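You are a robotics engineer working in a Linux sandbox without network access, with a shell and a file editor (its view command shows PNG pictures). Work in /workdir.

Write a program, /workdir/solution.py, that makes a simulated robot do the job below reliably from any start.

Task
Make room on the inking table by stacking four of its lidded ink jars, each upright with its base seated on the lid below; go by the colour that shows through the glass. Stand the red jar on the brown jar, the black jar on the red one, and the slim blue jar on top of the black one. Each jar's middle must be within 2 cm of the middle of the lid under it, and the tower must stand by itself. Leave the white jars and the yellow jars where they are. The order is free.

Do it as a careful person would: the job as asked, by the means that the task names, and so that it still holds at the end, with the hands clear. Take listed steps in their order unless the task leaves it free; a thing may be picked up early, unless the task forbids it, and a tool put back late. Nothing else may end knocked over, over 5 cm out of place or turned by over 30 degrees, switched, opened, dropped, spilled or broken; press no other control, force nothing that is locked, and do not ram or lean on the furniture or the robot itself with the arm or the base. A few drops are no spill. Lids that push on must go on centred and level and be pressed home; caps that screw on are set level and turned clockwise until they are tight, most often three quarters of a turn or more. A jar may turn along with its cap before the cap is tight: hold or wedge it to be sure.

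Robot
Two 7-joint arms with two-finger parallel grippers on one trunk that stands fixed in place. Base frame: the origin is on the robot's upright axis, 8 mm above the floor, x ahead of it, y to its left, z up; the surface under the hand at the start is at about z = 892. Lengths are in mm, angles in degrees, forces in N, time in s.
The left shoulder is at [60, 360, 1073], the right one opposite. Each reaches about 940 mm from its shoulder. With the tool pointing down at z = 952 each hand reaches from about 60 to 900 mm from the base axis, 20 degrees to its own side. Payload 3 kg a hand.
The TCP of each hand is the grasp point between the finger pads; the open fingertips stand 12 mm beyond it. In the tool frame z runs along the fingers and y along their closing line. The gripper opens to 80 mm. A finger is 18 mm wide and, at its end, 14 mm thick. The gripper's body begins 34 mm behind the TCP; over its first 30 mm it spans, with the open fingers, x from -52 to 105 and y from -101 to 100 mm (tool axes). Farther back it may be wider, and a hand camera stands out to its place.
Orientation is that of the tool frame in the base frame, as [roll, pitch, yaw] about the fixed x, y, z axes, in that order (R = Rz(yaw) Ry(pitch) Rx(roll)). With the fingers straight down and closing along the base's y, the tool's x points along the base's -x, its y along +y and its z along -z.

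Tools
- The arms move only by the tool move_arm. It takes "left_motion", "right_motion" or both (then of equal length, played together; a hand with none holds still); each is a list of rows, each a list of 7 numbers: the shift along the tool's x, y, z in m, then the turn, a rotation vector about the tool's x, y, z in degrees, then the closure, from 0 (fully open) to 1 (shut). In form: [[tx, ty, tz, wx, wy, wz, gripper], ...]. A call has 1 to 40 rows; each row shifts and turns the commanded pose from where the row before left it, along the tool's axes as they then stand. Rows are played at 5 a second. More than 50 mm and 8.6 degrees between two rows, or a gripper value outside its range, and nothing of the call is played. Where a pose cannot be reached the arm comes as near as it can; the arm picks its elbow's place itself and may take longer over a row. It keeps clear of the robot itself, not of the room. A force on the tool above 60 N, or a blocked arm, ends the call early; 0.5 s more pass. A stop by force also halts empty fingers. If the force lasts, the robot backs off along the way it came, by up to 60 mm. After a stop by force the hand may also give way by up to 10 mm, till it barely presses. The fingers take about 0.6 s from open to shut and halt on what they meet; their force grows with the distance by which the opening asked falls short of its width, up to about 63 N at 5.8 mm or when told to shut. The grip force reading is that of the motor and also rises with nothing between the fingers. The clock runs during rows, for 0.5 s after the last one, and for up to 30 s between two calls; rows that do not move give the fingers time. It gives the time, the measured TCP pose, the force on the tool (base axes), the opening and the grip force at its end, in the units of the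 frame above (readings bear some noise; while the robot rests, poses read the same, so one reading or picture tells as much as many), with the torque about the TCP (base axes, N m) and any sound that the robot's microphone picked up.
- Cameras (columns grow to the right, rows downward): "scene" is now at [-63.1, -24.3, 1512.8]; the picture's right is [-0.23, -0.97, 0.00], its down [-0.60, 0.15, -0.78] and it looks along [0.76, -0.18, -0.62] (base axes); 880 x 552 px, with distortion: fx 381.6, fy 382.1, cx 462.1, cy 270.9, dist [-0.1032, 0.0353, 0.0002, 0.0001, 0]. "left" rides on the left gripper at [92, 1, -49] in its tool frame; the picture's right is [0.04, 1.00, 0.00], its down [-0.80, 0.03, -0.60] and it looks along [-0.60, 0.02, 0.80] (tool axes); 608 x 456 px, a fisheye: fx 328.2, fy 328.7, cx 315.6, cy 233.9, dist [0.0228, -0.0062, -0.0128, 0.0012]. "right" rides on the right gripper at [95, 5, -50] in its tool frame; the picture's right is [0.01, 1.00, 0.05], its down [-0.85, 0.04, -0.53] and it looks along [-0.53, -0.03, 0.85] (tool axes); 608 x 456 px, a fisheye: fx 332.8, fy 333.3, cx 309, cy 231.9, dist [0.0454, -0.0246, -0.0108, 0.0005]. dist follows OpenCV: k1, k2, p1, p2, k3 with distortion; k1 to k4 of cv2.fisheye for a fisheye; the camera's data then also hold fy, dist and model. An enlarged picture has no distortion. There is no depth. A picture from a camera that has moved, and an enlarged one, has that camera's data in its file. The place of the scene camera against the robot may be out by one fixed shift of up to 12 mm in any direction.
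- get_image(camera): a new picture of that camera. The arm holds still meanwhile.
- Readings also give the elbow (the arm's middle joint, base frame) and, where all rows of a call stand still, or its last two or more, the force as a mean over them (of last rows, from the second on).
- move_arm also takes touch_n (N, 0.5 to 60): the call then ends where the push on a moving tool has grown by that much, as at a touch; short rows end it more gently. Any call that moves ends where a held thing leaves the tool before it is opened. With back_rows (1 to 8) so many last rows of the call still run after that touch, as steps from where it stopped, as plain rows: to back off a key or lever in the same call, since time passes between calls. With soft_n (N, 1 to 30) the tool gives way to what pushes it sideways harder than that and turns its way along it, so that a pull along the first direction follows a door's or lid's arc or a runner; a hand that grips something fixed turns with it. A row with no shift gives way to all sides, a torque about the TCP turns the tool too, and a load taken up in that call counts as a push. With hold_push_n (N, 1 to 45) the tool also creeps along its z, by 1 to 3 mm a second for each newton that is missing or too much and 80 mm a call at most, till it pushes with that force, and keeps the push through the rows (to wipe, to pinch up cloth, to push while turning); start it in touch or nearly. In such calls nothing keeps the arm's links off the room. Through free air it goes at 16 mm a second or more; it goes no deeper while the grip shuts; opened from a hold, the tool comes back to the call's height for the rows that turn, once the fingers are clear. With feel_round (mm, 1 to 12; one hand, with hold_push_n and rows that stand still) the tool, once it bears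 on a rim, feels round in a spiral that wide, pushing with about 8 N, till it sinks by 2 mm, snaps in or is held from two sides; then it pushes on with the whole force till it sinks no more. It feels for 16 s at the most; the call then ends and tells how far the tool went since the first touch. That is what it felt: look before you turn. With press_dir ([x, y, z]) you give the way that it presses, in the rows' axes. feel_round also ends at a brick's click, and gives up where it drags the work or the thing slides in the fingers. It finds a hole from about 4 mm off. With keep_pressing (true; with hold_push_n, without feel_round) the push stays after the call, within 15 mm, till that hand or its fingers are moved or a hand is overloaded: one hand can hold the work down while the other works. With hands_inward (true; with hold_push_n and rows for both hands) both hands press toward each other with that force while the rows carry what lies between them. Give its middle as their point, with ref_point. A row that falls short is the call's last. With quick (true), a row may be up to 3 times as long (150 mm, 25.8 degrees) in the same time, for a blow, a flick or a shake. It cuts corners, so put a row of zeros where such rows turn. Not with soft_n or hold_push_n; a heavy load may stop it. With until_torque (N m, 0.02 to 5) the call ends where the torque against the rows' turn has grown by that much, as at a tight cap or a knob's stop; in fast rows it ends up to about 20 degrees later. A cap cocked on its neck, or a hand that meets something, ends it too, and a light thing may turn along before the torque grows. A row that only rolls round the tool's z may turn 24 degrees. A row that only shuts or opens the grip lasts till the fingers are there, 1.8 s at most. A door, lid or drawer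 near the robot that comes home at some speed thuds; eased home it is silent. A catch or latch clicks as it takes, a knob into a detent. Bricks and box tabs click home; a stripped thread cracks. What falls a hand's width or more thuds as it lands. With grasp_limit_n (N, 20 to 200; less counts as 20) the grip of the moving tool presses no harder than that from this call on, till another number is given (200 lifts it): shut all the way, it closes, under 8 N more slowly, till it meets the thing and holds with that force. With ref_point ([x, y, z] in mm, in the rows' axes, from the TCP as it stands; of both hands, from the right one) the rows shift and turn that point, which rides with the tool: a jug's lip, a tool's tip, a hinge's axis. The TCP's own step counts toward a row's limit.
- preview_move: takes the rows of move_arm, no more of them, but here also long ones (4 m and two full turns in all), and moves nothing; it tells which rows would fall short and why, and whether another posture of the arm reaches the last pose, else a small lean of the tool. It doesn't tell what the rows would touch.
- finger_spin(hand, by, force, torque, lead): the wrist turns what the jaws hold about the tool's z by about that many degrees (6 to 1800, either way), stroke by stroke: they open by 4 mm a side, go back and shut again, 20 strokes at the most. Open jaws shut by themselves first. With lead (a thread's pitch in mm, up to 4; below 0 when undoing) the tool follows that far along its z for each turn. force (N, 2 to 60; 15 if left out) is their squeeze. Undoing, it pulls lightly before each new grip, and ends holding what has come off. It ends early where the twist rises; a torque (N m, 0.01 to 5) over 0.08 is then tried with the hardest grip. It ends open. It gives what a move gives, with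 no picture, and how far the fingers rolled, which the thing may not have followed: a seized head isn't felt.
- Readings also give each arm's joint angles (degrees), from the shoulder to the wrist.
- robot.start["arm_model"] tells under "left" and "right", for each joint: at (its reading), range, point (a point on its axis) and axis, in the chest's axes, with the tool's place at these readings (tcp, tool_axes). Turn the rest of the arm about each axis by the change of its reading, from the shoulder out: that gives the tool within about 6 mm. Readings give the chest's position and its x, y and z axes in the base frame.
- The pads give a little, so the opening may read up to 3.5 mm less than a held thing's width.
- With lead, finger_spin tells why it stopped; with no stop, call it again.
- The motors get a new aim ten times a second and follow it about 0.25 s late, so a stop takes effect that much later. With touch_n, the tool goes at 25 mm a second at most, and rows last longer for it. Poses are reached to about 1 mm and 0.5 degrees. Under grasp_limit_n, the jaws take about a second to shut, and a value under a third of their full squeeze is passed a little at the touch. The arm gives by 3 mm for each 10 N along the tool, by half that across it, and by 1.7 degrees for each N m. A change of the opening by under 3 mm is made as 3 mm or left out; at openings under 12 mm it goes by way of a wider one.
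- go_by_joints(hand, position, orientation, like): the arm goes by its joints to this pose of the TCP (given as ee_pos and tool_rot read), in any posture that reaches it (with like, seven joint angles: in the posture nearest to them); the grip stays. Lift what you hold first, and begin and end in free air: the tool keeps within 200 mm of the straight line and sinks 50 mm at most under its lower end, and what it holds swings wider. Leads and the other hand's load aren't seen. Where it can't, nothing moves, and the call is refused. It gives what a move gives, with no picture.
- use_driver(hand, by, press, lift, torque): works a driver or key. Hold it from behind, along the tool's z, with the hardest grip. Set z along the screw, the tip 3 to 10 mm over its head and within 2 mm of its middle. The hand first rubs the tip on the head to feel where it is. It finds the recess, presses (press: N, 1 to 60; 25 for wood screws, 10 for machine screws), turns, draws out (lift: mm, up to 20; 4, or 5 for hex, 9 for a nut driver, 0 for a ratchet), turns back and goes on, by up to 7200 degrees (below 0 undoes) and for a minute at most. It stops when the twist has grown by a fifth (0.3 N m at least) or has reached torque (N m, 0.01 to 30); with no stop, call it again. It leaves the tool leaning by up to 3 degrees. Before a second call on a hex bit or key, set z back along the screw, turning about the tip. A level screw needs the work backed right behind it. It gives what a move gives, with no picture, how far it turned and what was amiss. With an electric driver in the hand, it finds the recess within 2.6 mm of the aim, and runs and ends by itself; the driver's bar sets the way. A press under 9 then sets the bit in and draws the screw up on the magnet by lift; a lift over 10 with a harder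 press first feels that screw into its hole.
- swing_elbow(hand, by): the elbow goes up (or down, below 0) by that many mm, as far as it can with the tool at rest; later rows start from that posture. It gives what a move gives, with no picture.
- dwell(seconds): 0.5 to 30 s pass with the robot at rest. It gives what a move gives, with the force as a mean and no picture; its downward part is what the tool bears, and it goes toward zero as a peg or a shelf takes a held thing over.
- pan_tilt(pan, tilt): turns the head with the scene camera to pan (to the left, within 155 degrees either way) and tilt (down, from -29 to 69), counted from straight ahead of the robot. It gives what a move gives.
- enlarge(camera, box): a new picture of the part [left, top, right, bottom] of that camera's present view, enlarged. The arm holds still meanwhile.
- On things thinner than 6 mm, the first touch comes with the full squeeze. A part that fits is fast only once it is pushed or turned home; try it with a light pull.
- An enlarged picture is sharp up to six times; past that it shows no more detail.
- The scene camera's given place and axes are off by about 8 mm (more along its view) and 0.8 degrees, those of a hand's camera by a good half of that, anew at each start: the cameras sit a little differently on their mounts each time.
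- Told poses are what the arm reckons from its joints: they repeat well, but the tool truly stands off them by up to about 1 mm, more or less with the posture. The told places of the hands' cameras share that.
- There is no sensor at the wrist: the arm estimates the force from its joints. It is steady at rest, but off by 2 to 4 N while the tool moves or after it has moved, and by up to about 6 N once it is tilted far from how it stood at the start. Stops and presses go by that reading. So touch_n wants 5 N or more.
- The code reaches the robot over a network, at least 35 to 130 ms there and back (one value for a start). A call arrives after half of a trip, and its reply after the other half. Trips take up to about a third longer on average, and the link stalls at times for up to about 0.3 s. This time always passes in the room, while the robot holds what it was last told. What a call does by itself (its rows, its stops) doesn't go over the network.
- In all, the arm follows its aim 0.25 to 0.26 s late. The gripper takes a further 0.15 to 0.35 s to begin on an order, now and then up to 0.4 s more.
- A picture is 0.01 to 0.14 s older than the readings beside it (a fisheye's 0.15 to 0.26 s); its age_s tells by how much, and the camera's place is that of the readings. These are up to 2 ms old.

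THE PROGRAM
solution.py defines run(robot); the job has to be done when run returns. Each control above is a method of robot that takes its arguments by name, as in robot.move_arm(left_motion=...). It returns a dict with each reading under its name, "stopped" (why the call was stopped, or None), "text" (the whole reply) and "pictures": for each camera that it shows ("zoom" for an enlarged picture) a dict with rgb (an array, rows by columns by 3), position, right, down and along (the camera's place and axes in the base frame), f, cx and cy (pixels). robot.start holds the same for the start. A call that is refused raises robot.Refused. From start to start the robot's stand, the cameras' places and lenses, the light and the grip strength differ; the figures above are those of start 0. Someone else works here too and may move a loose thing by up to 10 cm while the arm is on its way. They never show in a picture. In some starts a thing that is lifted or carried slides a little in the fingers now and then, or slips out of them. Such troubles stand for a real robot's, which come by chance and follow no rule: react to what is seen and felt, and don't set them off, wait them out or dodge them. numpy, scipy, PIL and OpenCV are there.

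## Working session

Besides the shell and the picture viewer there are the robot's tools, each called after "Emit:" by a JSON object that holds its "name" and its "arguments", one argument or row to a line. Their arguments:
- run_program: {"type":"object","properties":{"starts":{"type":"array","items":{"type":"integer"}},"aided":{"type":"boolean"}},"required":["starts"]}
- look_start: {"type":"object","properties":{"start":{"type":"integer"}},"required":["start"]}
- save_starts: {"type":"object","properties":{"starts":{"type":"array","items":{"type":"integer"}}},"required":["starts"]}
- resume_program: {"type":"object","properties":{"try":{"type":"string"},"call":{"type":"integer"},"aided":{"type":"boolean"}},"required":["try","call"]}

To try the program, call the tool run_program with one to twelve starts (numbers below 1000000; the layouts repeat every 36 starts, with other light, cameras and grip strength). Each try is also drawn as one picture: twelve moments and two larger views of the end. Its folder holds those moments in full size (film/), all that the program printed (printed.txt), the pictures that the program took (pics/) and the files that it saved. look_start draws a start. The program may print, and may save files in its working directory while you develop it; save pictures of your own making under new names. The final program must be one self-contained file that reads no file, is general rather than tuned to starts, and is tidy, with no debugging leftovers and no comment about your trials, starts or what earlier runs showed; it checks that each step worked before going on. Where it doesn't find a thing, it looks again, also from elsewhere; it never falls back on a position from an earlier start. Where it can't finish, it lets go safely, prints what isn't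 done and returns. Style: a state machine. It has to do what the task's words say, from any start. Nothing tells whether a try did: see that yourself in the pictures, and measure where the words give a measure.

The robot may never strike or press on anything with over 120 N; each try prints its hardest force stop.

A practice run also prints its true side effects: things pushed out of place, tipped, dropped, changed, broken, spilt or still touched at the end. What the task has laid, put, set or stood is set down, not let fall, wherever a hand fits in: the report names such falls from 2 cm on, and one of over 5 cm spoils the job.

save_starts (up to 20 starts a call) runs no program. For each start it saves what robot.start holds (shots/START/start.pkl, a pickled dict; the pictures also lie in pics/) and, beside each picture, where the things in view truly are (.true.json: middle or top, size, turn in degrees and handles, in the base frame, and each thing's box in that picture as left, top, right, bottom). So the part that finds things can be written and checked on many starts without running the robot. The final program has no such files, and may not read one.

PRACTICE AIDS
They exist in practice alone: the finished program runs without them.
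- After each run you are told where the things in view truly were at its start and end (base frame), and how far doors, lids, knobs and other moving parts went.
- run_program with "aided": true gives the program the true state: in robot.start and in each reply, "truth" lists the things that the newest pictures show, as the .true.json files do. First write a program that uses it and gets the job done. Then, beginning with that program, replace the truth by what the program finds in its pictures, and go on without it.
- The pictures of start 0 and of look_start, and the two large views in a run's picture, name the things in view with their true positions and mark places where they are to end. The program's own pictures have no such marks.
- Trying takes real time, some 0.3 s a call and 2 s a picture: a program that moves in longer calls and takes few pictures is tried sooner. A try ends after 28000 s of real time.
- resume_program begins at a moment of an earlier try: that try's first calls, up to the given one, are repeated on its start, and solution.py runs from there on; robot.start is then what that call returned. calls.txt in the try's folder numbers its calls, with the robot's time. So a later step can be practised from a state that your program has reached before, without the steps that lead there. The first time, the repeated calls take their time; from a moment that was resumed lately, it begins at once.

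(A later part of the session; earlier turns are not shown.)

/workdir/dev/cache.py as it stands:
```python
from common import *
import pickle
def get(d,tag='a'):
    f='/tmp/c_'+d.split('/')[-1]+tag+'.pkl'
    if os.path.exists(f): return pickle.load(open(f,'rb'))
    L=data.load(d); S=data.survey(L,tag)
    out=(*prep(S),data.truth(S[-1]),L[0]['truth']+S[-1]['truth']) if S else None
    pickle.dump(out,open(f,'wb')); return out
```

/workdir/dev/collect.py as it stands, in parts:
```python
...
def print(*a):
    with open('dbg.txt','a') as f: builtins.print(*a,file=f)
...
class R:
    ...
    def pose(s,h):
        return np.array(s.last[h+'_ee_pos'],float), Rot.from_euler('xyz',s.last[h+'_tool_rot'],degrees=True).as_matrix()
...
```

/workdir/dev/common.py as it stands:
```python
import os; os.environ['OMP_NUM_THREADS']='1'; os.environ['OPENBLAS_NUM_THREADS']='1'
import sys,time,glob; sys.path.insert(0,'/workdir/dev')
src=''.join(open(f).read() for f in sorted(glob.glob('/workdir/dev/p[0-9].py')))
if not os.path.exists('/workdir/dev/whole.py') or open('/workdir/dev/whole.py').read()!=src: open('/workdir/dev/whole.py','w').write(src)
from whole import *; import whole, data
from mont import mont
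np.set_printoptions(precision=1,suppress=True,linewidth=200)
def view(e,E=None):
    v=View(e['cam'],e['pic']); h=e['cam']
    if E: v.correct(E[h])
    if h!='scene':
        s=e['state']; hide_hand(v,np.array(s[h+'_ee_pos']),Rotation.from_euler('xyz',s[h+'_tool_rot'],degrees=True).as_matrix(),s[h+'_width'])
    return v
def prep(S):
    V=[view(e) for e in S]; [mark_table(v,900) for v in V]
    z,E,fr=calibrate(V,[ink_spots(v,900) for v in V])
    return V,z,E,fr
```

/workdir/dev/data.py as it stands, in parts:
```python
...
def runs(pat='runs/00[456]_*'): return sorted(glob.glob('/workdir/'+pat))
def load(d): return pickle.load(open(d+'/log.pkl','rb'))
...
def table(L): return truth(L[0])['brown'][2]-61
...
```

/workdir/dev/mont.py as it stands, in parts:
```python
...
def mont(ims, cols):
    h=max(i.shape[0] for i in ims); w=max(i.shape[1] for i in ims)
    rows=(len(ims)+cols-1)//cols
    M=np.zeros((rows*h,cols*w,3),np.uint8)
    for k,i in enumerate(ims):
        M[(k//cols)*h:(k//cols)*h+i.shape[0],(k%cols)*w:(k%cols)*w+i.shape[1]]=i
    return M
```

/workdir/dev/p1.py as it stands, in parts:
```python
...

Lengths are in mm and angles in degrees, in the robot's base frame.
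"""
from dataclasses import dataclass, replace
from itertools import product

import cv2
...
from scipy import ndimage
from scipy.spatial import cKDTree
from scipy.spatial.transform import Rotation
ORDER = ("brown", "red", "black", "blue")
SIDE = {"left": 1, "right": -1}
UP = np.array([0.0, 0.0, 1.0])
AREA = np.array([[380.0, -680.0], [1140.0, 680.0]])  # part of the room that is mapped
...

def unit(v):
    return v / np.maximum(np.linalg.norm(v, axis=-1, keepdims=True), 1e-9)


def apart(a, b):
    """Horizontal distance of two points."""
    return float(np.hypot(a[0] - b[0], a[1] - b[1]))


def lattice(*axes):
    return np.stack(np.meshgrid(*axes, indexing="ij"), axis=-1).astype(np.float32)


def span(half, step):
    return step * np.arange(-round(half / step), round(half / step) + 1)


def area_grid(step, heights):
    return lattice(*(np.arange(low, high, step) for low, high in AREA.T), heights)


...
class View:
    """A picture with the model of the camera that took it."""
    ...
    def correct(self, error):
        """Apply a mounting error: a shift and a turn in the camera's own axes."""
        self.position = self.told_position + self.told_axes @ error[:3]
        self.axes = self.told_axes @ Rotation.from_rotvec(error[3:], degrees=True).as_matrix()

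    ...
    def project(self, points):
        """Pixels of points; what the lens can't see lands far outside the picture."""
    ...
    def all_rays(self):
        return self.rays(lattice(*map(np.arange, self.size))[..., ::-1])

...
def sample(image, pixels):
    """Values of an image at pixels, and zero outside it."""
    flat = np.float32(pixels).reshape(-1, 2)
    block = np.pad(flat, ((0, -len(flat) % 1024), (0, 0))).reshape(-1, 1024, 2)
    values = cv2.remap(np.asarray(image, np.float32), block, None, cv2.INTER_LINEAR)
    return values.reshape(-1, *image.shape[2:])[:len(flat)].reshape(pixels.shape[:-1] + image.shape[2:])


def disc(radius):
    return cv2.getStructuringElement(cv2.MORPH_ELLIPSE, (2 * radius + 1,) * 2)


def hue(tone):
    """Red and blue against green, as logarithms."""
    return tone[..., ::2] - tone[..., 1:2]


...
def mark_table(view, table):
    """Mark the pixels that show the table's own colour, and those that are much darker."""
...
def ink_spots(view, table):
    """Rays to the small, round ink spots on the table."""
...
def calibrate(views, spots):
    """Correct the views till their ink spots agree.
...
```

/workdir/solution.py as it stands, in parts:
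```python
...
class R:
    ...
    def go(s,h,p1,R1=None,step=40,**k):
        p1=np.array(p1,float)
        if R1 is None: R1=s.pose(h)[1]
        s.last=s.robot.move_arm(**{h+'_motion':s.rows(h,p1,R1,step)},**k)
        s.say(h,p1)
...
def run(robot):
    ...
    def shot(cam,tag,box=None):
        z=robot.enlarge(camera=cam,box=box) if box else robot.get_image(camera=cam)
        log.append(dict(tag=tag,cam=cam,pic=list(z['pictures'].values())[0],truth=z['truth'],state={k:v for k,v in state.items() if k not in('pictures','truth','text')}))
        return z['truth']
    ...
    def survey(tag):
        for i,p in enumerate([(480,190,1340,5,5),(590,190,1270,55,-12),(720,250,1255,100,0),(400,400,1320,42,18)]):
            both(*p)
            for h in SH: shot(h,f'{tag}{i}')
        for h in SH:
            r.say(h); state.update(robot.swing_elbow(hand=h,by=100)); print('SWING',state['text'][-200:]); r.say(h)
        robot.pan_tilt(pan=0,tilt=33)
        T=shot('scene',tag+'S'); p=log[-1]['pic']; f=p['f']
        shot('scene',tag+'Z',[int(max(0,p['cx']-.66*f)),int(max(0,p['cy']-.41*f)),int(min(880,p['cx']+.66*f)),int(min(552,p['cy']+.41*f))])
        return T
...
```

```bash
cd /workdir/dev; python - <<'EOF'
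s=open('p1.py').read()
s=s.replace('''from dataclasses import dataclass, replace
from itertools import product
''','''from dataclasses import dataclass, replace
from enum import Enum, auto
''').replace('''from scipy.spatial import cKDTree''','''from scipy.optimize import linear_sum_assignment
from scipy.spatial import cKDTree''')
s=s.replace('''Lengths are in mm and angles in degrees, in the robot's base frame.
''','''Lengths are in mm and angles in degrees, in the robot's base frame. A pose of a hand is
(x, y, z, yaw, lean). At yaw 0 and lean 0 the fingers point down and the camera is on the
robot's side of them; lean tips the hand about the fingers' closing line, camera down.
''')
s=s.replace('''

def unit(v):''','''

class Setback(Exception):
    """A step didn't work."""


def unit(v):''',1)
open('p1.py','w').write(s)
EOF
cat > p2.py <<'EOF'


# ---------------------------------------------------------------- the robot's shape

OPENING = 80.0
PALM = 34.3  # how far the palm lies behind the TCP
UPPER_ARM, FOREARM, WRIST_REACH = 327.0, 393.0, 697.0
HAND_BOXES = [
    ((-10, 40, -34), (10, 60, 12)),  # finger
    ((-10, -60, -34), (10, -40, 12)),  # finger
    ((-22, -101, -105), (22, 101, -34)),  # palm
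    ((-52, -45, -95), (-22, 45, -42)),  # box on the palm's back
    ((22, -12, -105), (80, 12, -58)),  # camera bracket
    ((75, -22, -80), (122, 22, -34)),  # camera
]
HAND_PARTS = [lattice(*(np.linspace(a, b, 2 + (b - a) // 20) for a, b in zip(*box))).reshape(-1, 3)
              for box in HAND_BOXES]
TOUR = [(480, 190, 1340, -5, 5), (590, 190, 1270, -55, -12), (720, 250, 1255, -100, 0)]
PARK = (400, 400, 1320, -42, 18)


def for_hand(hand, left_pose):
    return np.array(left_pose, float) * [1, SIDE[hand], 1, SIDE[hand], 1]


def shifted(pose, shift):
    return pose + np.append(shift, [0, 0])


def shoulder(hand):
    return np.array([60.0, 360.0 * SIDE[hand], 1073.0])


def tool_axes(poses):
    """The tool's axes at poses, as columns."""
    turns = Rotation.from_euler("ZY", poses.reshape(-1, 5)[:, 3:] * [1, -1], degrees=True)
    return (turns.as_matrix() * [-1, 1, -1]).reshape(*poses.shape[:-1], 3, 3)


def across(v, axis):
    """The direction of v's part that is square to axis."""
    return unit(v - (v * axis).sum(axis=-1, keepdims=True) * axis)


def easy_yaw(hand, heading):
    """The yaw in the middle of the last joint's range, for an arm that points along heading."""
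    return np.degrees(np.arctan2(heading[..., 1], heading[..., 0])) - 45 * SIDE[hand]


def arm_joints(hand, poses):
    """The places of the last joint, the wrist and the elbow, with the elbow up."""
    along = tool_axes(poses)[..., 2]
    knuckle = poses[..., :3] - 207 * along
    elbow = shoulder(hand) + 200 * UP
    for _ in range(3):
        wrist = knuckle - 88 * across(knuckle - elbow, along)
        line = wrist - shoulder(hand)
        length = np.linalg.norm(line, axis=-1, keepdims=True)
        out = np.clip((length ** 2 + UPPER_ARM ** 2 - FOREARM ** 2) / (2 * length), 0, UPPER_ARM)
        elbow = shoulder(hand) + out * unit(line) + np.sqrt(UPPER_ARM ** 2 - out ** 2) * across(UP, unit(line))
    return knuckle, wrist, elbow


def in_reach(hand, poses):
    knuckle, wrist, _ = arm_joints(hand, poses)
    stretch = np.linalg.norm(wrist - shoulder(hand), axis=-1)
    return (stretch < WRIST_REACH) & (abs(poses[..., 3] - easy_yaw(hand, knuckle - wrist)) < 142)


def arm_parts(hand, poses, load=None):
    """The parts of the hand, its load and the arm at poses, each as points and a radius round them."""
    axes = tool_axes(poses)
    for part in HAND_PARTS + ([] if load is None else [load.hull()]):
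        yield poses[:, None, :3] + part @ axes.transpose(0, 2, 1), 0
    knuckle, wrist, elbow = arm_joints(hand, poses)
    inward = -80 * SIDE[hand] * unit(np.cross(knuckle - wrist, axes[..., 2]))
    links = [(poses[:, :3] - 135 * axes[..., 2], knuckle, 58), (knuckle, wrist, 52), (wrist, elbow, 62),
             (wrist + inward, (wrist + inward + elbow) / 2, 55)]
    for first, last, radius in links:
        yield np.linspace(first, last, 10, axis=1), radius


def between(corners, step, turn=7.5):
    """Poses along straight lines through corners, without the first; each corner comes twice."""
    poses = []
    for a, b in zip(corners, corners[1:]):
        count = int(np.ceil(max(np.linalg.norm((b - a)[:3]) / step, np.linalg.norm((b - a)[3:]) / turn)))
        poses += [*np.linspace(a, b, count + 1)[1:], b]
    return np.array(poses)


def hide_hand(view, tcp, axes, opening):
    """Mask the pixels of a hand camera that show its own fingers or palm."""
    eye = (view.position - tcp) @ axes
    rays = view.all_rays()[2::4, 2::4] @ view.axes.T @ axes + 1e-9
    boxes = np.array(HAND_BOXES[:3], float)
    boxes[:2, :, 1] += np.array([[-1], [1]]) * (OPENING - opening) / 2
    hidden = np.zeros(rays.shape[:2], bool)
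    for low, high in boxes:
        cuts = np.stack([(low - 3 - eye) / rays, (high + 3 - eye) / rays])
        hidden |= cuts.max(axis=0).min(axis=-1) > np.maximum(cuts.min(axis=0).max(axis=-1), 0)
    view.open = cv2.resize(np.uint8(hidden), view.size[::-1], interpolation=cv2.INTER_NEAREST) == 0
EOF
cat > p3.py <<'EOF'


# ---------------------------------------------------------------- jars

LID_DEPTH = 15.0  # from the lid's top to its lower edge
WALL_DEPTH = 31.0  # from the lid's top to where the glass wall runs straight
GLASS = 3.5
INK_HUES = {"brown": (0.14, -0.07), "red": (0.40, 0.06), "black": (0.03, 0.01), "blue": (-0.12, 0.40)}
HUE_TOLERANCE = 0.25


@dataclass
class Jar:
    top: np.ndarray  # middle of the lid's top
    axis: np.ndarray  # from the base to the lid
    lid: float  # radius of the lid
    height: float

    @property
    def radius(self):
        return 1.18 * self.lid

    @property
    def base(self):
        return self.top - self.height * self.axis

    @property
    def middle(self):
        return self.top - self.height / 2 * self.axis

    @property
    def upright(self):
        return self.axis[2] > 0.9

    def moved(self, shift):
        return replace(self, top=self.top + shift)

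    def in_tool(self, pose):
        """The jar in the frame of a tool at pose."""
        axes = tool_axes(pose)
        return replace(self, top=(self.top - pose[:3]) @ axes, axis=self.axis @ axes)

    def in_room(self, pose):
        """The reverse of in_tool."""
        axes = tool_axes(pose)
        return replace(self, top=pose[:3] + axes @ self.top, axis=axes @ self.axis)

    def distance(self, points):
        """How far points lie outside the jar."""
        along = (points - self.middle) @ self.axis
        out = np.linalg.norm(points - self.middle - along[..., None] * self.axis, axis=-1) - self.radius
        over = abs(along) - self.height / 2
        return np.hypot(out.clip(0), over.clip(0)) + np.maximum(out, over).clip(None, 0)

    def surface(self, eye, depths, radii, angles):
        """Points at depths under the lid, and at angles round the axis from the side facing eye."""
        side = unit(np.cross(self.axis, eye - self.top))
        front = np.cross(side, self.axis)
        depths, radii, angles = (a.reshape(-1, 1) for a in np.broadcast_arrays(depths, radii, angles))
        return self.top - depths * self.axis + radii * (np.cos(angles) * front + np.sin(angles) * side)

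    def hull(self, grow=0):
        """Points all round the jar, grow mm outside it."""
        depths = np.array([[-grow], [WALL_DEPTH - 6], [self.height]])
        radii = np.array([[self.lid], [self.radius], [self.radius]]) + grow
        return self.surface(self.top + 1, depths, radii, np.linspace(0, 2 * np.pi, 24))

    def limb(self, eye, radius):
        """The angle round the axis at which a wall of this radius turns away from eye."""
        away = np.linalg.norm(np.cross(self.axis, eye - self.top))
        return np.arccos(radius / max(away, radius))

    def outline(self, eye, body=True):
        """Short strokes along the edges that show from eye, as their two ends."""
        ink = self.radius - GLASS
        above = (eye - self.top) @ self.axis
        lid_limb, ink_limb = self.limb(eye, self.lid), self.limb(eye, ink)
        arcs = [(0.5, self.lid, np.pi * 0.97 if above > 0 else lid_limb, 36),
                (LID_DEPTH, self.lid, lid_limb, 10)]
        flanks = [(3, LID_DEPTH - 3, self.lid, lid_limb, 3)]
        if body:
            arcs.append((self.height - 5, ink + 1.5, ink_limb if above > -self.height else np.pi * 0.94, 16))
            flanks.append((WALL_DEPTH + 3, self.height - 8, ink, ink_limb, 4))
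        ends = []
        for nudge in (0, 1):
            parts = [self.surface(eye, depth, radius, np.linspace(-half, half, n) + nudge / radius)
                     for depth, radius, half, n in arcs]
            parts += [self.surface(eye, np.linspace(first, last, n) + nudge, radius, [[-limb], [limb]])
                      for first, last, radius, limb, n in flanks]
            ends.append(np.vstack(parts))
        return ends

    def mask(self, view):
        """The pixels that the jar covers, with a narrow border."""
        pixels = view.project(self.hull(3))
        pixels = np.int32(pixels[pixels[:, 0] > -1000])
        covered = np.zeros(view.size, np.uint8)
        if len(pixels):
            cv2.fillConvexPoly(covered, cv2.convexHull(pixels), 1)
        return covered > 0


def edge_scores(views, jar, shifts, body):
    """How well the pictures' edges match the jar's outline at each shift, from -1 to 1."""
    total, count = np.zeros(len(shifts)), 0
    for view in views:
        points, ahead = jar.outline(view.position, body)
        pixels = view.project(points)
        shows = sample(view.open, pixels) > 0.5
        if shows.any():
            dx, dy = unit(view.project(ahead) - pixels)[shows].T
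            edges = sample(view.edges, view.project(points[shows] + shifts[:, None]))
            total += edges[..., 0] @ (dy * dy - dx * dx) - edges[..., 1] @ (2 * dx * dy)
            count += shows.sum()
    return total / max(count, 20 * len(views))


def fit(views, jar, reach, step, lids=None, body=True):
    """The best match within reach (along x, y and z) of the jar's place, and its score."""
    shifts = lattice(*(span(half, step) for half in reach)).reshape(-1, 3)
    matches = []
    for lid in [jar.lid] if lids is None else lids:
        sized = replace(jar, lid=float(lid))
        scores = edge_scores(views, sized, shifts, body)
        matches.append((sized.moved(shifts[scores.argmax()]), float(scores.max())))
    return best(matches)


def best(matches):
    return max(matches, key=lambda match: match[1])


def face(view, jar, shifts):
    """The edges of the lid, the ink and the label on the jar's near side, at each shift."""
    depths = np.arange(6, jar.height)[:, None]
    radii = np.interp(depths, [LID_DEPTH + 4, WALL_DEPTH], [jar.lid, jar.radius])
    points = jar.surface(view.position, depths, radii, span(0.8, 0.05))
    return unit(sample(view.edges, view.project(points + shifts[:, None])).reshape(len(shifts), -1))


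def dark_places(views, table):
    """Places where something dark stands or lies on the table."""
    grid = area_grid(5.0, table + np.array([15.0, 30.0, 45.0]))
    dark, seen = (sum(sample(getattr(view, mask), view.project(grid)) for view in views)
                  for mask in ("dark", "open"))
    share = cv2.GaussianBlur((dark / np.maximum(seen, 3)).mean(axis=2), (0, 0), 2)
    return grid[(share == cv2.dilate(share, disc(5))) & (share > 0.65)][:, 0, :2]


def topmost_lid(views, place, table):
    """The lid that shows best over a place, as a jar that reaches down to the table, and its score."""
    seeds = [Jar(np.append(place, table + height), UP, 24.0, height) for height in range(68, 300, 51)]
    jar, _ = best(fit(views, seed, (21, 21, 24), 3, (22.5, 25.5), body=False) for seed in seeds)
    jar, score = fit(views, jar, (2.4, 2.4, 3.2), 0.8, jar.lid + span(3, 0.5), body=False)
    return replace(jar, height=jar.top[2] - table), score


def ink_mismatch(views, jar, colour):
    """How far the hue that shows through the glass at the jar's shoulder is from a colour."""
    hues, dark = [np.zeros((1, 2))], [np.zeros(1, bool)]
    for view in views:
        depths = WALL_DEPTH - np.array([[8], [6], [4]])
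        pixels = view.project(jar.surface(view.position, depths, jar.radius - 4, span(0.9, 0.18)))
        pixels = pixels[sample(view.open, pixels) > 0.5]
        if len(pixels) and unit(view.position - jar.top) @ jar.axis < 0.94:
            hues.append(hue(sample(view.tone, pixels)))
            dark.append(sample(view.dark, pixels) > 0.5)
    hues, dark = np.vstack(hues), np.concatenate(dark)
    if dark.mean() < 0.6:
        return 1.0
    return float(np.linalg.norm(np.median(hues[dark], axis=0) - INK_HUES[colour]))


def tower_under(views, lid, table, known):
    """The jars under a high lid by colour, if they are the wanted ones in the wanted order."""
    heights = np.cumsum([known[colour].height for colour in ORDER])
    count = abs(heights - lid.height).argmin() + 1
    if count < 2 or abs(heights[count - 1] - lid.height) > 10:
        return {}
    levels = table + heights * lid.height / heights[count - 1]
    tower, jar = {}, lid
    for colour, level in reversed(list(zip(ORDER[:count], levels))):
        seed = replace(known[colour], top=np.append(jar.top[:2], level), axis=UP)
        jar, score = fit(views, seed, (25, 25, 0), 1)
        if score < 0.22 or ink_mismatch(views, jar, colour) > HUE_TOLERANCE:
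            return {}
        tower[colour] = jar
    return tower


def find_jars(views, table, known):
    """The wanted jars by colour, as far as they show; known gives their sizes once they are measured."""
    lids = []
    for place in dark_places(views, table):
        lid, score = topmost_lid(views, place, table)
        if score > 0.4 and all(apart(lid.top, other.top) > lid.radius for other in lids):
            lids.append(lid)
    jars = max((tower_under(views, lid, table, known) for lid in lids if known), key=len, default={})
    loose = [jar for jar in lids if jar.height < 95]
    colours = ORDER[len(jars):]
    mismatch = np.array([ink_mismatch(views, jar, colour) for jar in loose for colour in colours])
    mismatch = mismatch.reshape(len(loose), len(colours)).clip(0, HUE_TOLERANCE)
    for i, k in zip(*linear_sum_assignment(mismatch ** 2)):
        if mismatch[i, k] < HUE_TOLERANCE:
            jars[colours[k]] = loose[i]
    return jars
EOF
cat > p4.py <<'EOF'


# ---------------------------------------------------------------- the table and what stands on it

CELL = 8.0
LEVELS = np.arange(0, 480, CELL)


def relief(views, table, jars):
    """The table's cells, and how high the things other than jars stand on each.

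    A column counts as filled up to the height at which it hides the bare table in most views.
    """
    grid = area_grid(CELL, table + 12 + LEVELS[LEVELS < 330])
    clear = seen = 0
    for view in views:
        bare = cv2.morphologyEx(np.uint8(view.bare), cv2.MORPH_CLOSE, disc(3)) > 0
        bare = np.logical_or.reduce([bare] + [jar.mask(view) for jar in jars])
        pixels = view.project(grid)
        clear, seen = clear + sample(bare & view.open, pixels), seen + sample(view.open, pixels)
    evidence = np.cumsum((seen - clear) / (seen + 1) - 0.62, axis=2)
    heights = np.where(evidence.max(axis=2) > 0, LEVELS[evidence.argmax(axis=2)], 0)
    patches, _ = ndimage.label(ndimage.binary_opening(clear[..., 0] > 0.6 * seen[..., 0], iterations=2))
    widest = patches == np.bincount(patches[patches > 0], minlength=1).argmax()
    top = cv2.fillConvexPoly(np.uint8(widest), cv2.convexHull(cv2.findNonZero(np.uint8(widest))), 1) > 0
    for jar in jars:
        heights[np.linalg.norm(grid[:, :, 0, :2] - jar.middle[:2], axis=-1) < jar.radius + 20] = 0
    return top, ndimage.grey_opening(heights * top, size=2)


class Scene:
    """What one survey shows."""

    def __init__(self, views, table, jars):
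        self.table, self.jars = table, jars
        self.top, self.heights = relief(views, table, jars.values())
        solid = LEVELS < self.heights[..., None]
        self.room = CELL * (ndimage.distance_transform_edt(~solid) - ndimage.distance_transform_edt(solid))

    def clearance(self, points, moving):
        """Room round points; the table and the jars count as farther off, being well measured."""
        cells = (points - np.append(AREA[0], self.table)) / CELL
        room = ndimage.map_coordinates(self.room, np.moveaxis(cells, -1, 0), order=1, mode="nearest")
        jars = [1.5 * jar.distance(points) for colour, jar in self.jars.items() if colour != moving]
        return np.min([room, 3 * (points[..., 2] - self.table), *jars], axis=0)

    def risk(self, hand, poses, moving=None, load=None):
        """For each pose: near 0 in free air, and 1 or more in touch with something or out of reach."""
        flat = poses.reshape(-1, 5)
        risk = 1000.0 * ~in_reach(hand, flat)
        for points, radius in arm_parts(hand, flat, load):
            risk += np.exp((radius - self.clearance(points, moving).min(axis=1)) / 10)
        return risk.reshape(poses.shape[:-1])

    def free_spot(self, moving):
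        """A roomy place on the table that both arms reach well."""
        spots = area_grid(CELL, [self.table])[:, :, 0]
        room = np.minimum(self.clearance(spots + 50 * UP, moving), 1.5 * CELL * ndimage.distance_transform_edt(self.top))
        stretch = np.max([np.linalg.norm(spots - shoulder(hand), axis=-1) for hand in SIDE], axis=0)
        bare = ndimage.maximum_filter(self.heights, size=11) <= CELL
        merit = room.clip(None, 140) - 0.3 * stretch + 1000 * (bare & self.top)
        return spots.reshape(-1, 3)[merit.argmax()].astype(float)


# ---------------------------------------------------------------- planning

RISE = 58.0  # of the straight way down to a jar or a seat, and up from it
GAP = 40.0  # under a carried jar, while its seat is looked at


def drawn_in(hand, pose):
    """The pose, moved toward the shoulder as far as it takes to reach it."""
    inward = across(shoulder(hand) - pose[:3], UP)
    poses = np.array([shifted(pose, way * inward) for way in range(0, 400, 10)])
    return poses[in_reach(hand, poses).argmax()]


def route(scene, hand, start, goal, moving=None, load=None):
    """The corners of the best way between two poses, its cost and its greatest risk."""
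    ways = []
    for level in np.arange(min(start[2], goal[2], PARK[2]), PARK[2] + 40, 40):
        tops = [drawn_in(hand, shifted(end, max(level - end[2], 0) * UP)) for end in (start, goal)]
        risks = scene.risk(hand, between([start, *tops, goal], 25), moving, load)
        ways.append(([*tops, goal], risks.sum() + 0.002 * len(risks), risks.max()))
    return min(ways, key=lambda way: way[1])


@dataclass
class Transfer:
    """How one jar gets from its place to a seat."""
    colour: str
    onto: str  # colour of the jar that is its seat, or None for the table
    seat: np.ndarray
    hand: str
    pick: np.ndarray  # pose at which the palm meets the jar
    place: np.ndarray  # pose at which the jar meets the seat

    @property
    def hover(self):
        return shifted(self.pick, RISE * UP)

    @property
    def lookout(self):
        """A pose over the seat from which the hand's camera sees it past the carried jar."""
        back = across(-tool_axes(self.place)[:, 0], UP)
        return shifted(self.place, GAP * UP + max(-self.place[4], 0) * back)


def plan_transfer(scene, colour, onto=None):
    """The safest way to put a jar on another, or else on a free spot, and its greatest risk."""
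    jar = scene.jars[colour]
    seat = scene.jars[onto].top if onto else scene.free_spot(colour)
    leans, yaws = np.meshgrid(span(45, 5), span(270, 15), indexing="ij")
    depths = (PALM - jar.lid * abs(np.sin(np.radians(leans)))) / np.cos(np.radians(leans))
    picks = np.dstack([jar.top - depths[..., None] * UP, yaws, leans])
    places = shifted(picks, seat - jar.base)
    drafts = []
    for hand in SIDE:
        pick_cost, place_cost = (
            sum(scene.risk(hand, shifted(poses, rise * UP), colour) for rise in (0, RISE / 2, RISE))
            + 0.0004 * abs(yaws - for_hand(hand, PARK)[3]) for poses in (picks, places))
        for k, lean in enumerate(leans[:, 0]):
            costs = pick_cost[k][:, None] + place_cost[k] + 0.0006 * abs(yaws[k][:, None] - yaws[k])
            i, j = np.unravel_index(costs.argmin(), costs.shape)
            transfer = Transfer(colour, onto, seat, hand, picks[k, i], places[k, j])
            drafts.append((costs[i, j] + 0.008 * abs(lean), transfer))
    plans = []
    for cost, transfer in sorted(drafts, key=lambda draft: draft[0])[:6]:
        hand = transfer.hand
        _, going, going_risk = route(scene, hand, for_hand(hand, PARK), transfer.hover)
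        _, carrying, carrying_risk = route(scene, hand, transfer.hover, transfer.lookout,
                                           colour, jar.in_tool(transfer.pick))
        end_risks = scene.risk(hand, np.array([transfer.pick, transfer.place]), colour)
        plans.append((cost + 0.3 * (going + carrying), transfer, max(going_risk, carrying_risk, *end_risks)))
    return min(plans, key=lambda plan: plan[0])[1:]
EOF
cat > t11.py <<'EOF'
from cache import *
np.set_printoptions(precision=0)
ims=[]
for d in data.runs():
    V,z,E,fr,T,TT=get(d); t0=time.time()
    J=find_jars(V,z,{}); t1=time.time()
    sc=Scene(V,z,dict(J)); t2=time.time()
    pickle.dump(sc,open('/tmp/sc_'+d.split('/')[-1]+'.pkl','wb'))
    line=[d[-9:],len(J),round(max(apart(J[n].top,T[n]) for n in J),1)]
    g=get(d,'b')
    if g:
        K=find_jars(g[0],g[1],J); line+=[len(K),round(max(apart(K[n].top,g[4][n]) for n in K),1)]
    im=cv2.applyColorMap(np.uint8(sc.heights*255/340),cv2.COLORMAP_TURBO); im[~sc.top]=0; im=cv2.resize(im,None,fx=3,fy=3,interpolation=cv2.INTER_NEAREST)
    P=lambda p:tuple(np.int32((p[:2]-AREA[0])/8*3+1)[::-1].tolist())
    for j in J.values(): cv2.circle(im,P(j.top),11,(255,255,255),1)
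    t3=time.time()
    for lo,up in zip(ORDER,ORDER[1:]):
        tr,r=plan_transfer(sc,up,lo); line.append(f'{tr.hand[0]} y{tr.pick[3]:.0f}>{tr.place[3]:.0f} l{tr.pick[4]:.0f} r{r:.2f}')
        cv2.drawMarker(im,P(sc.free_spot(up)),(0,255,0),0,8)
        sc.jars[up]=sc.jars[up].moved(sc.jars[lo].top-sc.jars[up].base)
    print(*line,sep=' | ')
    im=np.ascontiguousarray(im[::-1,::-1]); cv2.putText(im,d[-11:],(5,280),0,.5,(255,255,255)); ims.append(im)
print(t1-t0,t2-t1,time.time()-t3)
cv2.imwrite('m0.png',mont(ims,4))
EOF
rm /tmp/c_*; time python t11.py
```

```text
Still running in the background as job /tmp/bash_jobs.1000/2b3f9a4d6c4f (pid 2392).
```

```bash
cd /workdir/dev; cat > p5.py <<'EOF'


# ---------------------------------------------------------------- the robot's controls

MAX_ROWS = 40
FAST, CAREFUL = 40.0, 20.0  # mm a row
TOUCH = 5.5  # N


class Controls:
    """The robot, with its latest readings."""

    def __init__(self, robot):
        self.robot = robot
        self.readings = dict(robot.start)
        self.closure = dict.fromkeys(SIDE, 0.0)
        self.camera_errors = {}

    def call(self, control, **arguments):
        try:
            reply = getattr(self.robot, control)(**arguments)
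        except self.robot.Refused as refusal:
            raise Setback(f"{control} was refused: {refusal}") from refusal
        self.readings.update(reply)
        return reply

    def frame(self, hand):
        turn = Rotation.from_euler("xyz", self.readings[f"{hand}_tool_rot"], degrees=True)
        return np.array(self.readings[f"{hand}_ee_pos"], float), turn.as_matrix()

    def pose(self, hand):
        tcp, axes = self.frame(hand)
        middle = easy_yaw(hand, tcp - shoulder(hand))
        yaw, lean = np.degrees(np.arctan2([-axes[0, 1], -axes[2, 0]], [axes[1, 1], -axes[2, 2]]))
        return np.append(tcp, [middle + (yaw - middle + 180) % 360 - 180, lean])

    def width(self, hand):
        return self.readings[f"{hand}_width"]

    def rows(self, hand, poses):
        tcp, axes = self.frame(hand)
        rows = []
        for pose, next_axes in zip(poses, tool_axes(poses)):
            turn = Rotation.from_matrix(axes.T @ next_axes).as_rotvec(degrees=True)
            rows.append(np.hstack([(pose[:3] - tcp) @ axes / 1000, turn, self.closure[hand]]).tolist())
            tcp, axes = pose[:3], next_axes
        return rows

    def play(self, paths, **options):
        """Move the hands through their poses together; gives the reason if they were stopped."""
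        length = max(map(len, paths.values()))
        paths = {hand: np.pad(path, ((0, length - len(path)), (0, 0)), "edge") for hand, path in paths.items()}
        for first in range(0, length, MAX_ROWS):
            rows = {f"{hand}_motion": self.rows(hand, path[first:first + MAX_ROWS]) for hand, path in paths.items()}
            stopped = self.call("move_arm", **rows, **options)["stopped"]
            if stopped:
                return stopped
        return None

    def go(self, routes, step):
        """Move each hand along its corners, and check that it has arrived."""
        stopped = self.play({hand: between([self.pose(hand), *corners, corners[-1]], step)
                             for hand, corners in routes.items()})
        for hand, corners in routes.items():
            if abs(self.pose(hand) - corners[-1]).max() > 6:
                raise Setback(f"the {hand} hand fell short of its goal ({stopped or 'no stop'})")

    def rise(self, hand, by, step=CAREFUL):
        self.go({hand: [drawn_in(hand, shifted(self.pose(hand), by * UP))]}, step)

    def feel_down(self, hand, goal):
        """Go slowly toward a pose; gives the TCP's height at a touch, or None without one."""
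        near = shifted(goal, np.clip(self.pose(hand)[2] - goal[2], 0, 13) * UP)
        path = np.vstack([between([self.pose(hand), near], 2.5)[:-1], between([near, goal], 1.0)])
        return self.pose(hand)[2] if self.play({hand: path}, touch_n=TOUCH) else None

    def grip(self, hand, closure):
        self.closure[hand] = closure
        self.call("move_arm", **{f"{hand}_motion": [[0.0] * 6 + [closure]] * 4})
        return self.width(hand)

    def look(self, hand):
        view = View(hand, self.call("get_image", camera=hand)["pictures"][hand])
        view.correct(self.camera_errors.get(hand, np.zeros(6)))
        hide_hand(view, *self.frame(hand), self.width(hand))
        return view

    def look_from_head(self, pan):
        self.call("pan_tilt", pan=pan, tilt=33)
        height, width = self.robot.start["pictures"]["scene"]["rgb"].shape[:2]
        box = [int(share * side) for share in (0.21, 0.79) for side in (width, height)]
        return View("scene", self.call("enlarge", camera="scene", box=box)["pictures"]["zoom"])


# ---------------------------------------------------------------- the job

CENTRED = 9.0  # a top jar farther than this from the middle of its seat is set again
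ALLOWED = 17.0  # the task's 20 mm, less what the cameras may be off
MAX_SETBACKS = 10
MAX_TRANSFERS = 12


class State(Enum):
    SURVEY = auto()
    PLAN = auto()
    APPROACH = auto()
    GRASP = auto()
    CARRY = auto()
    SET_DOWN = auto()
    RELEASE = auto()
    PUT_BACK = auto()
    LET_GO = auto()
    WITHDRAW = auto()
    DONE = auto()
    GIVEN_UP = auto()


class Stacker:
    """Each state has a method of its name, which gives the next state or raises a Setback."""

    def __init__(self, robot):
        self.controls = Controls(robot)
        self.scene = None
        self.transfer = None
        self.grasped_at = None  # pose at which the fingers shut
        self.load = None  # the carried jar, in the tool's frame
        self.load_face = None  # how it looked when it was grasped
        self.setbacks = 0
        self.transfers = 0

    def run(self):
        state = State.SURVEY
        while state not in (State.DONE, State.GIVEN_UP):
            try:
                state = getattr(self, state.name.lower())()
            except Setback as setback:
                print(f"{state.name}: {setback}")
                state = self.after_setback(state)
        self.report()

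    def after_setback(self, state):
        self.setbacks += 1
        if self.load is not None:
            return {State.PUT_BACK: State.LET_GO, State.RELEASE: State.LET_GO}.get(state, State.PUT_BACK)
        if state in (State.SURVEY, State.PLAN, State.WITHDRAW):
            return State.SURVEY if self.setbacks < MAX_SETBACKS else State.GIVEN_UP
        return State.WITHDRAW

    def offset(self, lower, upper):
        """How far a jar stands from the middle of another's lid; infinite if it isn't on it."""
        if self.scene is None:
            return np.inf
        seat, jar = self.scene.jars[lower], self.scene.jars[upper]
        seated = abs(jar.base[2] - seat.top[2]) < 8 and apart(jar.middle, seat.top) < seat.radius
        return apart(jar.middle, seat.top) if seated else np.inf

    def report(self):
        for lower, upper in zip(ORDER, ORDER[1:]):
            offset = self.offset(lower, upper)
            if offset <= ALLOWED:
                print(f"Done: the {upper} jar stands on the {lower} one, {offset:.0f} mm off its middle.")
            else:
                print(f"Not done: the {upper} jar wasn't seen standing centred on the {lower} one.")

    def survey(self):
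        """Look at the table from both hands and the head; each setback changes the viewpoints."""
        controls = self.controls
        detour = 25 * (0, -1, 1)[self.setbacks % 3] * np.array([-1, 1, 0, 0.4, 0])
        poses = {hand: controls.pose(hand) for hand in SIDE}
        controls.go({hand: [drawn_in(hand, shifted(pose, max(TOUR[1][2] - pose[2], 0) * UP))]
                     for hand, pose in poses.items()}, FAST)
        views = []
        for stop in [*(TOUR + detour), PARK]:
            controls.go({hand: [drawn_in(hand, for_hand(hand, stop))] for hand in SIDE}, FAST)
            views += [controls.look(hand) for hand in SIDE]
        for hand in SIDE:
            controls.call("swing_elbow", hand=hand, by=100)
        views.append(controls.look_from_head(pan=float(detour[3])))
        for view in views:
            mark_table(view, TABLE_GUESS)
        table, errors, agreement = calibrate(views, [ink_spots(view, TABLE_GUESS) for view in views])
        if agreement < 0.55:
            raise Setback("the pictures of the table don't agree")
        controls.camera_errors = errors
        jars = find_jars(views, table, self.scene.jars if self.scene else {})
        if len(jars) < len(ORDER):
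            raise Setback("no jar found for " + ", ".join(colour for colour in ORDER if colour not in jars))
        self.scene = Scene(views, table, jars)
        return State.PLAN

    def next_move(self):
        """The jar to move next and the one to stand it on (None: the table), or None when all is done."""
        offsets = np.array([self.offset(*pair) for pair in zip(ORDER, ORDER[1:])])
        top = np.isfinite(offsets).sum()
        if (offsets[:max(top - 1, 0)] > ALLOWED).any():
            return ORDER[top], None
        if top and offsets[top - 1] > (CENTRED if self.transfers < MAX_TRANSFERS / 2 else ALLOWED):
            return ORDER[top], ORDER[top - 1]
        return (ORDER[top + 1], ORDER[top]) if top < len(offsets) else None

    def plan(self):
        """Choose the next transfer; a jar that no one hand can take to its seat goes by a free spot."""
        move = self.next_move()
        if move is None:
            return State.DONE
        if self.setbacks >= MAX_SETBACKS or self.transfers >= MAX_TRANSFERS:
            return State.GIVEN_UP
        colour, onto = move
        self.transfer, risk = plan_transfer(self.scene, colour, onto)
        if risk > 0.6:
            aside, aside_risk = plan_transfer(self.scene, colour)
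            if aside_risk < risk - 0.2:
                self.transfer, risk = aside, aside_risk
        if risk > 1.5:
            raise Setback(f"there is no clear way to move the {colour} jar")
        self.transfers += 1
        return State.APPROACH

    def travel(self, goal, step):
        hand = self.transfer.hand
        moving = None if self.load is None else self.transfer.colour
        corners, _, _ = route(self.scene, hand, self.controls.pose(hand), goal, moving, self.load)
        self.controls.go({hand: corners}, step)

    def confirm(self, view, colour):
        """Check from near by that a jar is still in its place; gives a correction to that place."""
        jar = self.scene.jars[colour]
        seen, score = fit([view], jar, (16, 16, 0), 1, jar.lid + span(1, 0.5))
        if score < 0.3 or apart(seen.top, jar.top) > 10:
            raise Setback(f"the {colour} jar isn't where it was")
        return (seen.top - jar.top) / 2

    def approach(self):
        self.travel(self.transfer.hover, FAST)
        return State.GRASP

    def grasp(self):
        """Take the jar by its glass. On the table, the palm feels for its lid to get the depth right."""
        controls, transfer = self.controls, self.transfer
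        hand, jar = transfer.hand, self.scene.jars[transfer.colour]
        pick = shifted(transfer.pick, self.confirm(controls.look(hand), transfer.colour))
        on_table = jar.base[2] < self.scene.table + 10
        touch = controls.feel_down(hand, shifted(pick, (-9 if on_table else 3) * UP))
        if touch is not None and touch > pick[2] + 10:
            raise Setback(f"the hand met something above the {transfer.colour} jar")
        if touch is not None:
            pick[2] = touch
            controls.go({hand: [shifted(pick, 2 * UP)]}, CAREFUL)
        elif on_table:
            raise Setback(f"the palm didn't meet the {transfer.colour} jar")
        self.grasped_at = controls.pose(hand)
        width = controls.grip(hand, 1.0)
        if abs(width - 2 * jar.radius) > 6:
            raise Setback(f"the fingers shut to {width:.0f} mm, which isn't the {transfer.colour} jar's width")
        self.load = jar.moved((pick - transfer.pick)[:3]).in_tool(self.grasped_at)
        self.load_face = face(controls.look(hand), self.load.in_room(controls.pose(hand)), np.zeros((1, 3)))[0]
        return State.CARRY

    def carried_jar(self):
        """Check the grip, and give a new view with the jar as it now sits in the fingers."""
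        controls, hand = self.controls, self.transfer.hand
        if controls.width(hand) < 2 * self.load.radius - 6:
            raise Setback(f"the {self.transfer.colour} jar has slipped")
        view, pose = controls.look(hand), controls.pose(hand)
        jar = self.load.in_room(pose)
        slides = lattice(span(16, 1), [0], np.arange(-5, 20)).reshape(-1, 3) @ tool_axes(pose).T
        likeness = face(view, jar, slides) @ self.load_face
        return view, jar.moved(slides[likeness.argmax()]) if likeness.max() > 0.3 else jar

    def carry(self):
        self.controls.rise(self.transfer.hand, self.transfer.hover[2] - self.grasped_at[2])
        self.carried_jar()
        self.travel(self.transfer.lookout, CAREFUL)
        return State.SET_DOWN

    def lower(self, place):
        """Lower the hand till the jar bears on something; gives how far above place, or None."""
        hand, goal = self.transfer.hand, shifted(place, -9 * UP)
        last = np.inf
        touch = self.controls.feel_down(hand, goal)
        while touch is not None and place[2] + 4 < touch < last - 2:
            last, touch = touch, self.controls.feel_down(hand, goal)
        return None if touch is None else touch - place[2]

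    def set_down(self):
        """Line the jar up with its seat by sight, and lower it by touch."""
        controls, transfer = self.controls, self.transfer
        view, jar = self.carried_jar()
        view.open &= ~jar.mask(view)
        seat = transfer.seat + (self.confirm(view, transfer.onto) if transfer.onto else 0)
        place = np.append(controls.pose(transfer.hand)[:3] + seat - jar.base, transfer.place[3:])
        controls.go({transfer.hand: [shifted(place, (jar.base[2] - seat[2]) * UP)]}, CAREFUL)
        above = self.lower(place)
        if controls.width(transfer.hand) < self.load.lid:
            raise Setback(f"the {transfer.colour} jar has left the fingers")
        if above is None or (above > 8 and self.carried_jar()[1].base[2] > seat[2] + 8):
            raise Setback(f"the {transfer.colour} jar didn't meet its seat at the right height")
        return State.RELEASE

    def release(self):
        controls, hand = self.controls, self.transfer.hand
        jar = self.load.in_room(controls.pose(hand))
        if controls.grip(hand, 0.0) < OPENING - 5:
            raise Setback("the fingers didn't open")
        self.scene.jars[self.transfer.colour], self.load = jar, None
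        return State.WITHDRAW

    def put_back(self):
        """Return a jar that is still in the fingers to where it came from."""
        controls, hand = self.controls, self.transfer.hand
        if controls.grip(hand, 1.0) < self.load.lid:
            self.load = None
            return State.WITHDRAW
        if apart(controls.pose(hand), self.grasped_at) > 10:
            controls.rise(hand, GAP / 2)
            self.travel(self.transfer.hover, CAREFUL)
        if self.lower(self.grasped_at) is None:
            raise Setback("the jar didn't meet its old place")
        return State.RELEASE

    def let_go(self):
        """Last resort with a jar in the fingers: set it on whatever is right under it."""
        place = self.controls.pose(self.transfer.hand)
        place[2] += self.scene.table - self.load.in_room(place).hull()[:, 2].min()
        self.load = None
        self.lower(place)
        return State.WITHDRAW

    def withdraw(self):
        hand = self.transfer.hand
        if self.controls.closure[hand]:
            self.controls.grip(hand, 0.0)
        self.controls.rise(hand, RISE)
        self.travel(for_hand(hand, PARK), FAST)
        return State.SURVEY


def run(robot):
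    Stacker(robot).run()
EOF
cat > dbg.py <<'EOF'


# ======== development only
import pickle as _pk, time as _time, builtins as _b
_LOG=[]
def _d(*a):
    with open('dbg.txt','a') as f: _b.print(*a,file=f)
def print(*a): _d('PRINT',*a); _b.print(*a)
np.set_printoptions(precision=1,suppress=True,linewidth=250)
_call=Controls.call
def _c(self,control,**k):
    r=_call(self,control,**k)
    if control in('get_image','enlarge'):
        _LOG.append(dict(tag=_ST[0],cam=k['camera'],pic=list(r['pictures'].values())[0],truth=r.get('truth'),state={a:b for a,b in self.readings.items() if a not in('pictures','truth','text','arm_model')}))
        _d('   pic',len(_LOG)-1,k['camera'],[(t['centre'],t.get('tilt')) for t in r.get('truth',[]) if t['name']=='ink jar'][:4] if _ST[0]!='survey' else '')
    if control=='move_arm':
        for h in SIDE:
            if h+'_motion' in k and (_ST[0]!='survey' or r['stopped']): _d('   ',r['t'],h,len(k[h+'_motion']),self.pose(h),'F',r[h+'_wrist_force'],'w',r[h+'_width'],r[h+'_finger_force'],'elb',np.array(r[h+'_elbow'])-arm_joints(h,self.pose(h))[2],r['stopped'] or '',{a:b for a,b in r.items() if 'sound' in a or 'heard' in a} or '')
    return r
Controls.call=_c
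_ST=['']
def _wrap(o,n,state=False,show=True):
    f=getattr(o,n) if not isinstance(o,dict) else o[n]
    def g(*a,**k):
        if state: _ST[0]=n; _d('STATE',n,a[0].controls.readings['t'])
        r=f(*a,**k)
        if not state and show: _d('  ',n,'->',r)
        return r
    o.update({n:g}) if isinstance(o,dict) else setattr(o,n,g)
for _s in State:
    if hasattr(Stacker,_s.name.lower()): _wrap(Stacker,_s.name.lower(),True)
for _n in('confirm','lower'): _wrap(Stacker,_n)
for _n in('calibrate','find_jars','plan_transfer'): _wrap(globals(),_n)
_fit=fit
def fit(views,jar,*a,**k):
    r=_fit(views,jar,*a,**k)
    if len(views)==1: _d('   fit',round(r[1],2),r[0].top-jar.top)
    return r
_cj=Stacker.carried_jar
def _cj2(self):
    v,j=_cj(self); _d('   slide',j.top-self.load.in_room(self.controls.pose(self.transfer.hand)).top,'like %.2f'%float((face(v,j,np.zeros((1,3)))@self.load_face)[0])); return v,j
Stacker.carried_jar=_cj2
_run=run
def run(robot):
    try: _run(robot)
    finally: _pk.dump(_LOG,open('log.pkl','wb'))
EOF
cat > build.sh <<'EOF'
cd /workdir/dev; cat p[0-9].py "$@" > ../solution.py; python -m py_compile ../solution.py; rm -rf ../__pycache__; wc -l ../solution.py
EOF
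cat /tmp/bash_jobs.1000/2b3f9a4d6c4f/stdout; top -bn1 | head -12
```

```text
04_start1 | 4 | 1.6 | 4 | 1.6 | r y45>45 l5 r0.15 | r y-15>-15 l10 r0.16 | r y30>30 l0 r0.12
04_start5 | 4 | 1.8 | 4 | 2.2 | r y60>45 l-5 r0.16 | r y60>45 l10 r0.14 | r y45>45 l5 r0.10
04_start7 | 4 | 0.8 | 4 | 2.1 | r y60>45 l5 r0.15 | r y-30>-30 l0 r0.19 | r y15>15 l0 r0.12
04_start8 | 4 | 2.1 | 4 | 3.3 | r y45>45 l-5 r0.15 | l y-15>-15 l20 r0.11 | r y45>45 l20 r0.08
5_start10 | 4 | 1.3 | 4 | 1.4 | r y120>135 l5 r0.16 | r y75>75 l5 r0.15 | r y75>75 l25 r0.09
5_start12 | 4 | 1.7 | 4 | 2.2 | r y45>45 l-5 r0.15 | r y-15>-15 l10 r0.14 | r y75>75 l25 r0.09
5_start15 | 4 | 1.4 | 4 | 1.3 | l y-30>-45 l5 r0.16 | r y60>45 l5 r0.16 | r y30>30 l10 r0.10
5_start16 | 4 | 2.3 | 4 | 0.8 | l y-30>-30 l5 r0.15 | l y-30>-30 l25 r0.10 | l y30>-15 l20 r0.09
5_start17 | 4 | 1.2 | 4 | 2.4 | l y-30>-45 l10 r0.14 | r y-15>-15 l5 r0.16 | r y45>45 l5 r0.10
5_start19 | 4 | 1.6 | 4 | 1.8 | l y-15>-15 l5 r0.15 | l y-30>-30 l15 r0.13 | l y-45>-45 l15 r0.09
05_start4 | 4 | 1.2 | 4 | 2.2 | r y60>45 l-5 r0.15 | r y60>45 l5 r0.15 | r y45>45 l5 r0.10
05_start6 | 4 | 1.0 | 4 | 1.6 | l y-15>-15 l5 r0.16 | l y-30>-30 l20 r0.13 | l y-45>-45 l15 r0.09
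6_start11 | 4 | 2.2 | r y60>30 l-5 r0.15 | r y60>30 l20 r0.13 | r y45>45 l30 r0.08
6_start13 | 4 | 1.2 | 4 | 2.4 | l y-30>-45 l5 r0.15 | r y60>45 l10 r0.14 | l y-45>-45 l10 r0.09
6_start14 | 4 | 1.3 | 3 | 1.6 | r y60>45 l5 r0.16 | r y75>75 l-5 r0.16 | r y45>45 l5 r0.11
6_start17 | 4 | 2.0 | 4 | 2.0 | l y-30>-45 l10 r0.14 | r y-15>-15 l5 r0.15 | r y45>45 l5 r0.10
6_start18 | 4 | 1.1 | 4 | 1.7 | r y60>30 l5 r0.15 | r y60>30 l10 r0.14 | r y45>45 l15 r0.09
06_start2 | 4 | 0.8 | 4 | 1.9 | l y-15>-45 l10 r0.14 | l y-30>-30 l20 r0.12 | r y45>45 l25 r0.08
06_start3 | 4 | 1.2 | 4 | 2.5 | l y-30>-30 l15 r0.13 | r y-15>-15 l10 r0.14 | r y45>45 l15 r0.09
06_start9 | 4 | 1.8 | 4 | 1.6 | r y45>45 l-5 r0.15 | r y60>45 l10 r0.14 | r y45>45 l15 r0.09
8.460932493209839 0.3732740879058838 4.731500625610352
top - 08:35:34 up  1:37,  0 users,  load average: 0.18, 0.66, 0.65
Tasks: 86 total, 1 running, 85 sleep, 0 d-sleep, 0 stopped, 0 zombie
%Cpu(s):  0.0 us,  2.4 sy,  0.0 ni, 97.6 id,  0.0 wa,  0.0 hi,  0.0 si,  0.0 st 
MiB Mem :   3983.7 total,   3263.9 free,    319.3 used,    629.0 buff/cache     
MiB Swap:      0.0 total,      0.0 free,      0.0 used.   3664.4 avail Mem 

  PID USER      PR  NI    VIRT    RES    SHR S  %CPU  %MEM     TIME+ COMMAND
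  445 root      20   0   20012  14284   5548 S   5.0   0.4   0:16.07 python3.13
    1 root      10 -10   64944  13100  10084 S   0.0   0.3   0:17.84 process_a+
    2 root      20   0       0      0      0 S   0.0   0.0   0:00.00 kthreadd
    3 root      20   0       0      0      0 S   0.0   0.0   0:00.00 pool_work+
    4 root       0 -20       0      0      0 I   0.0   0.0   0:00.00 kworker/R+
```

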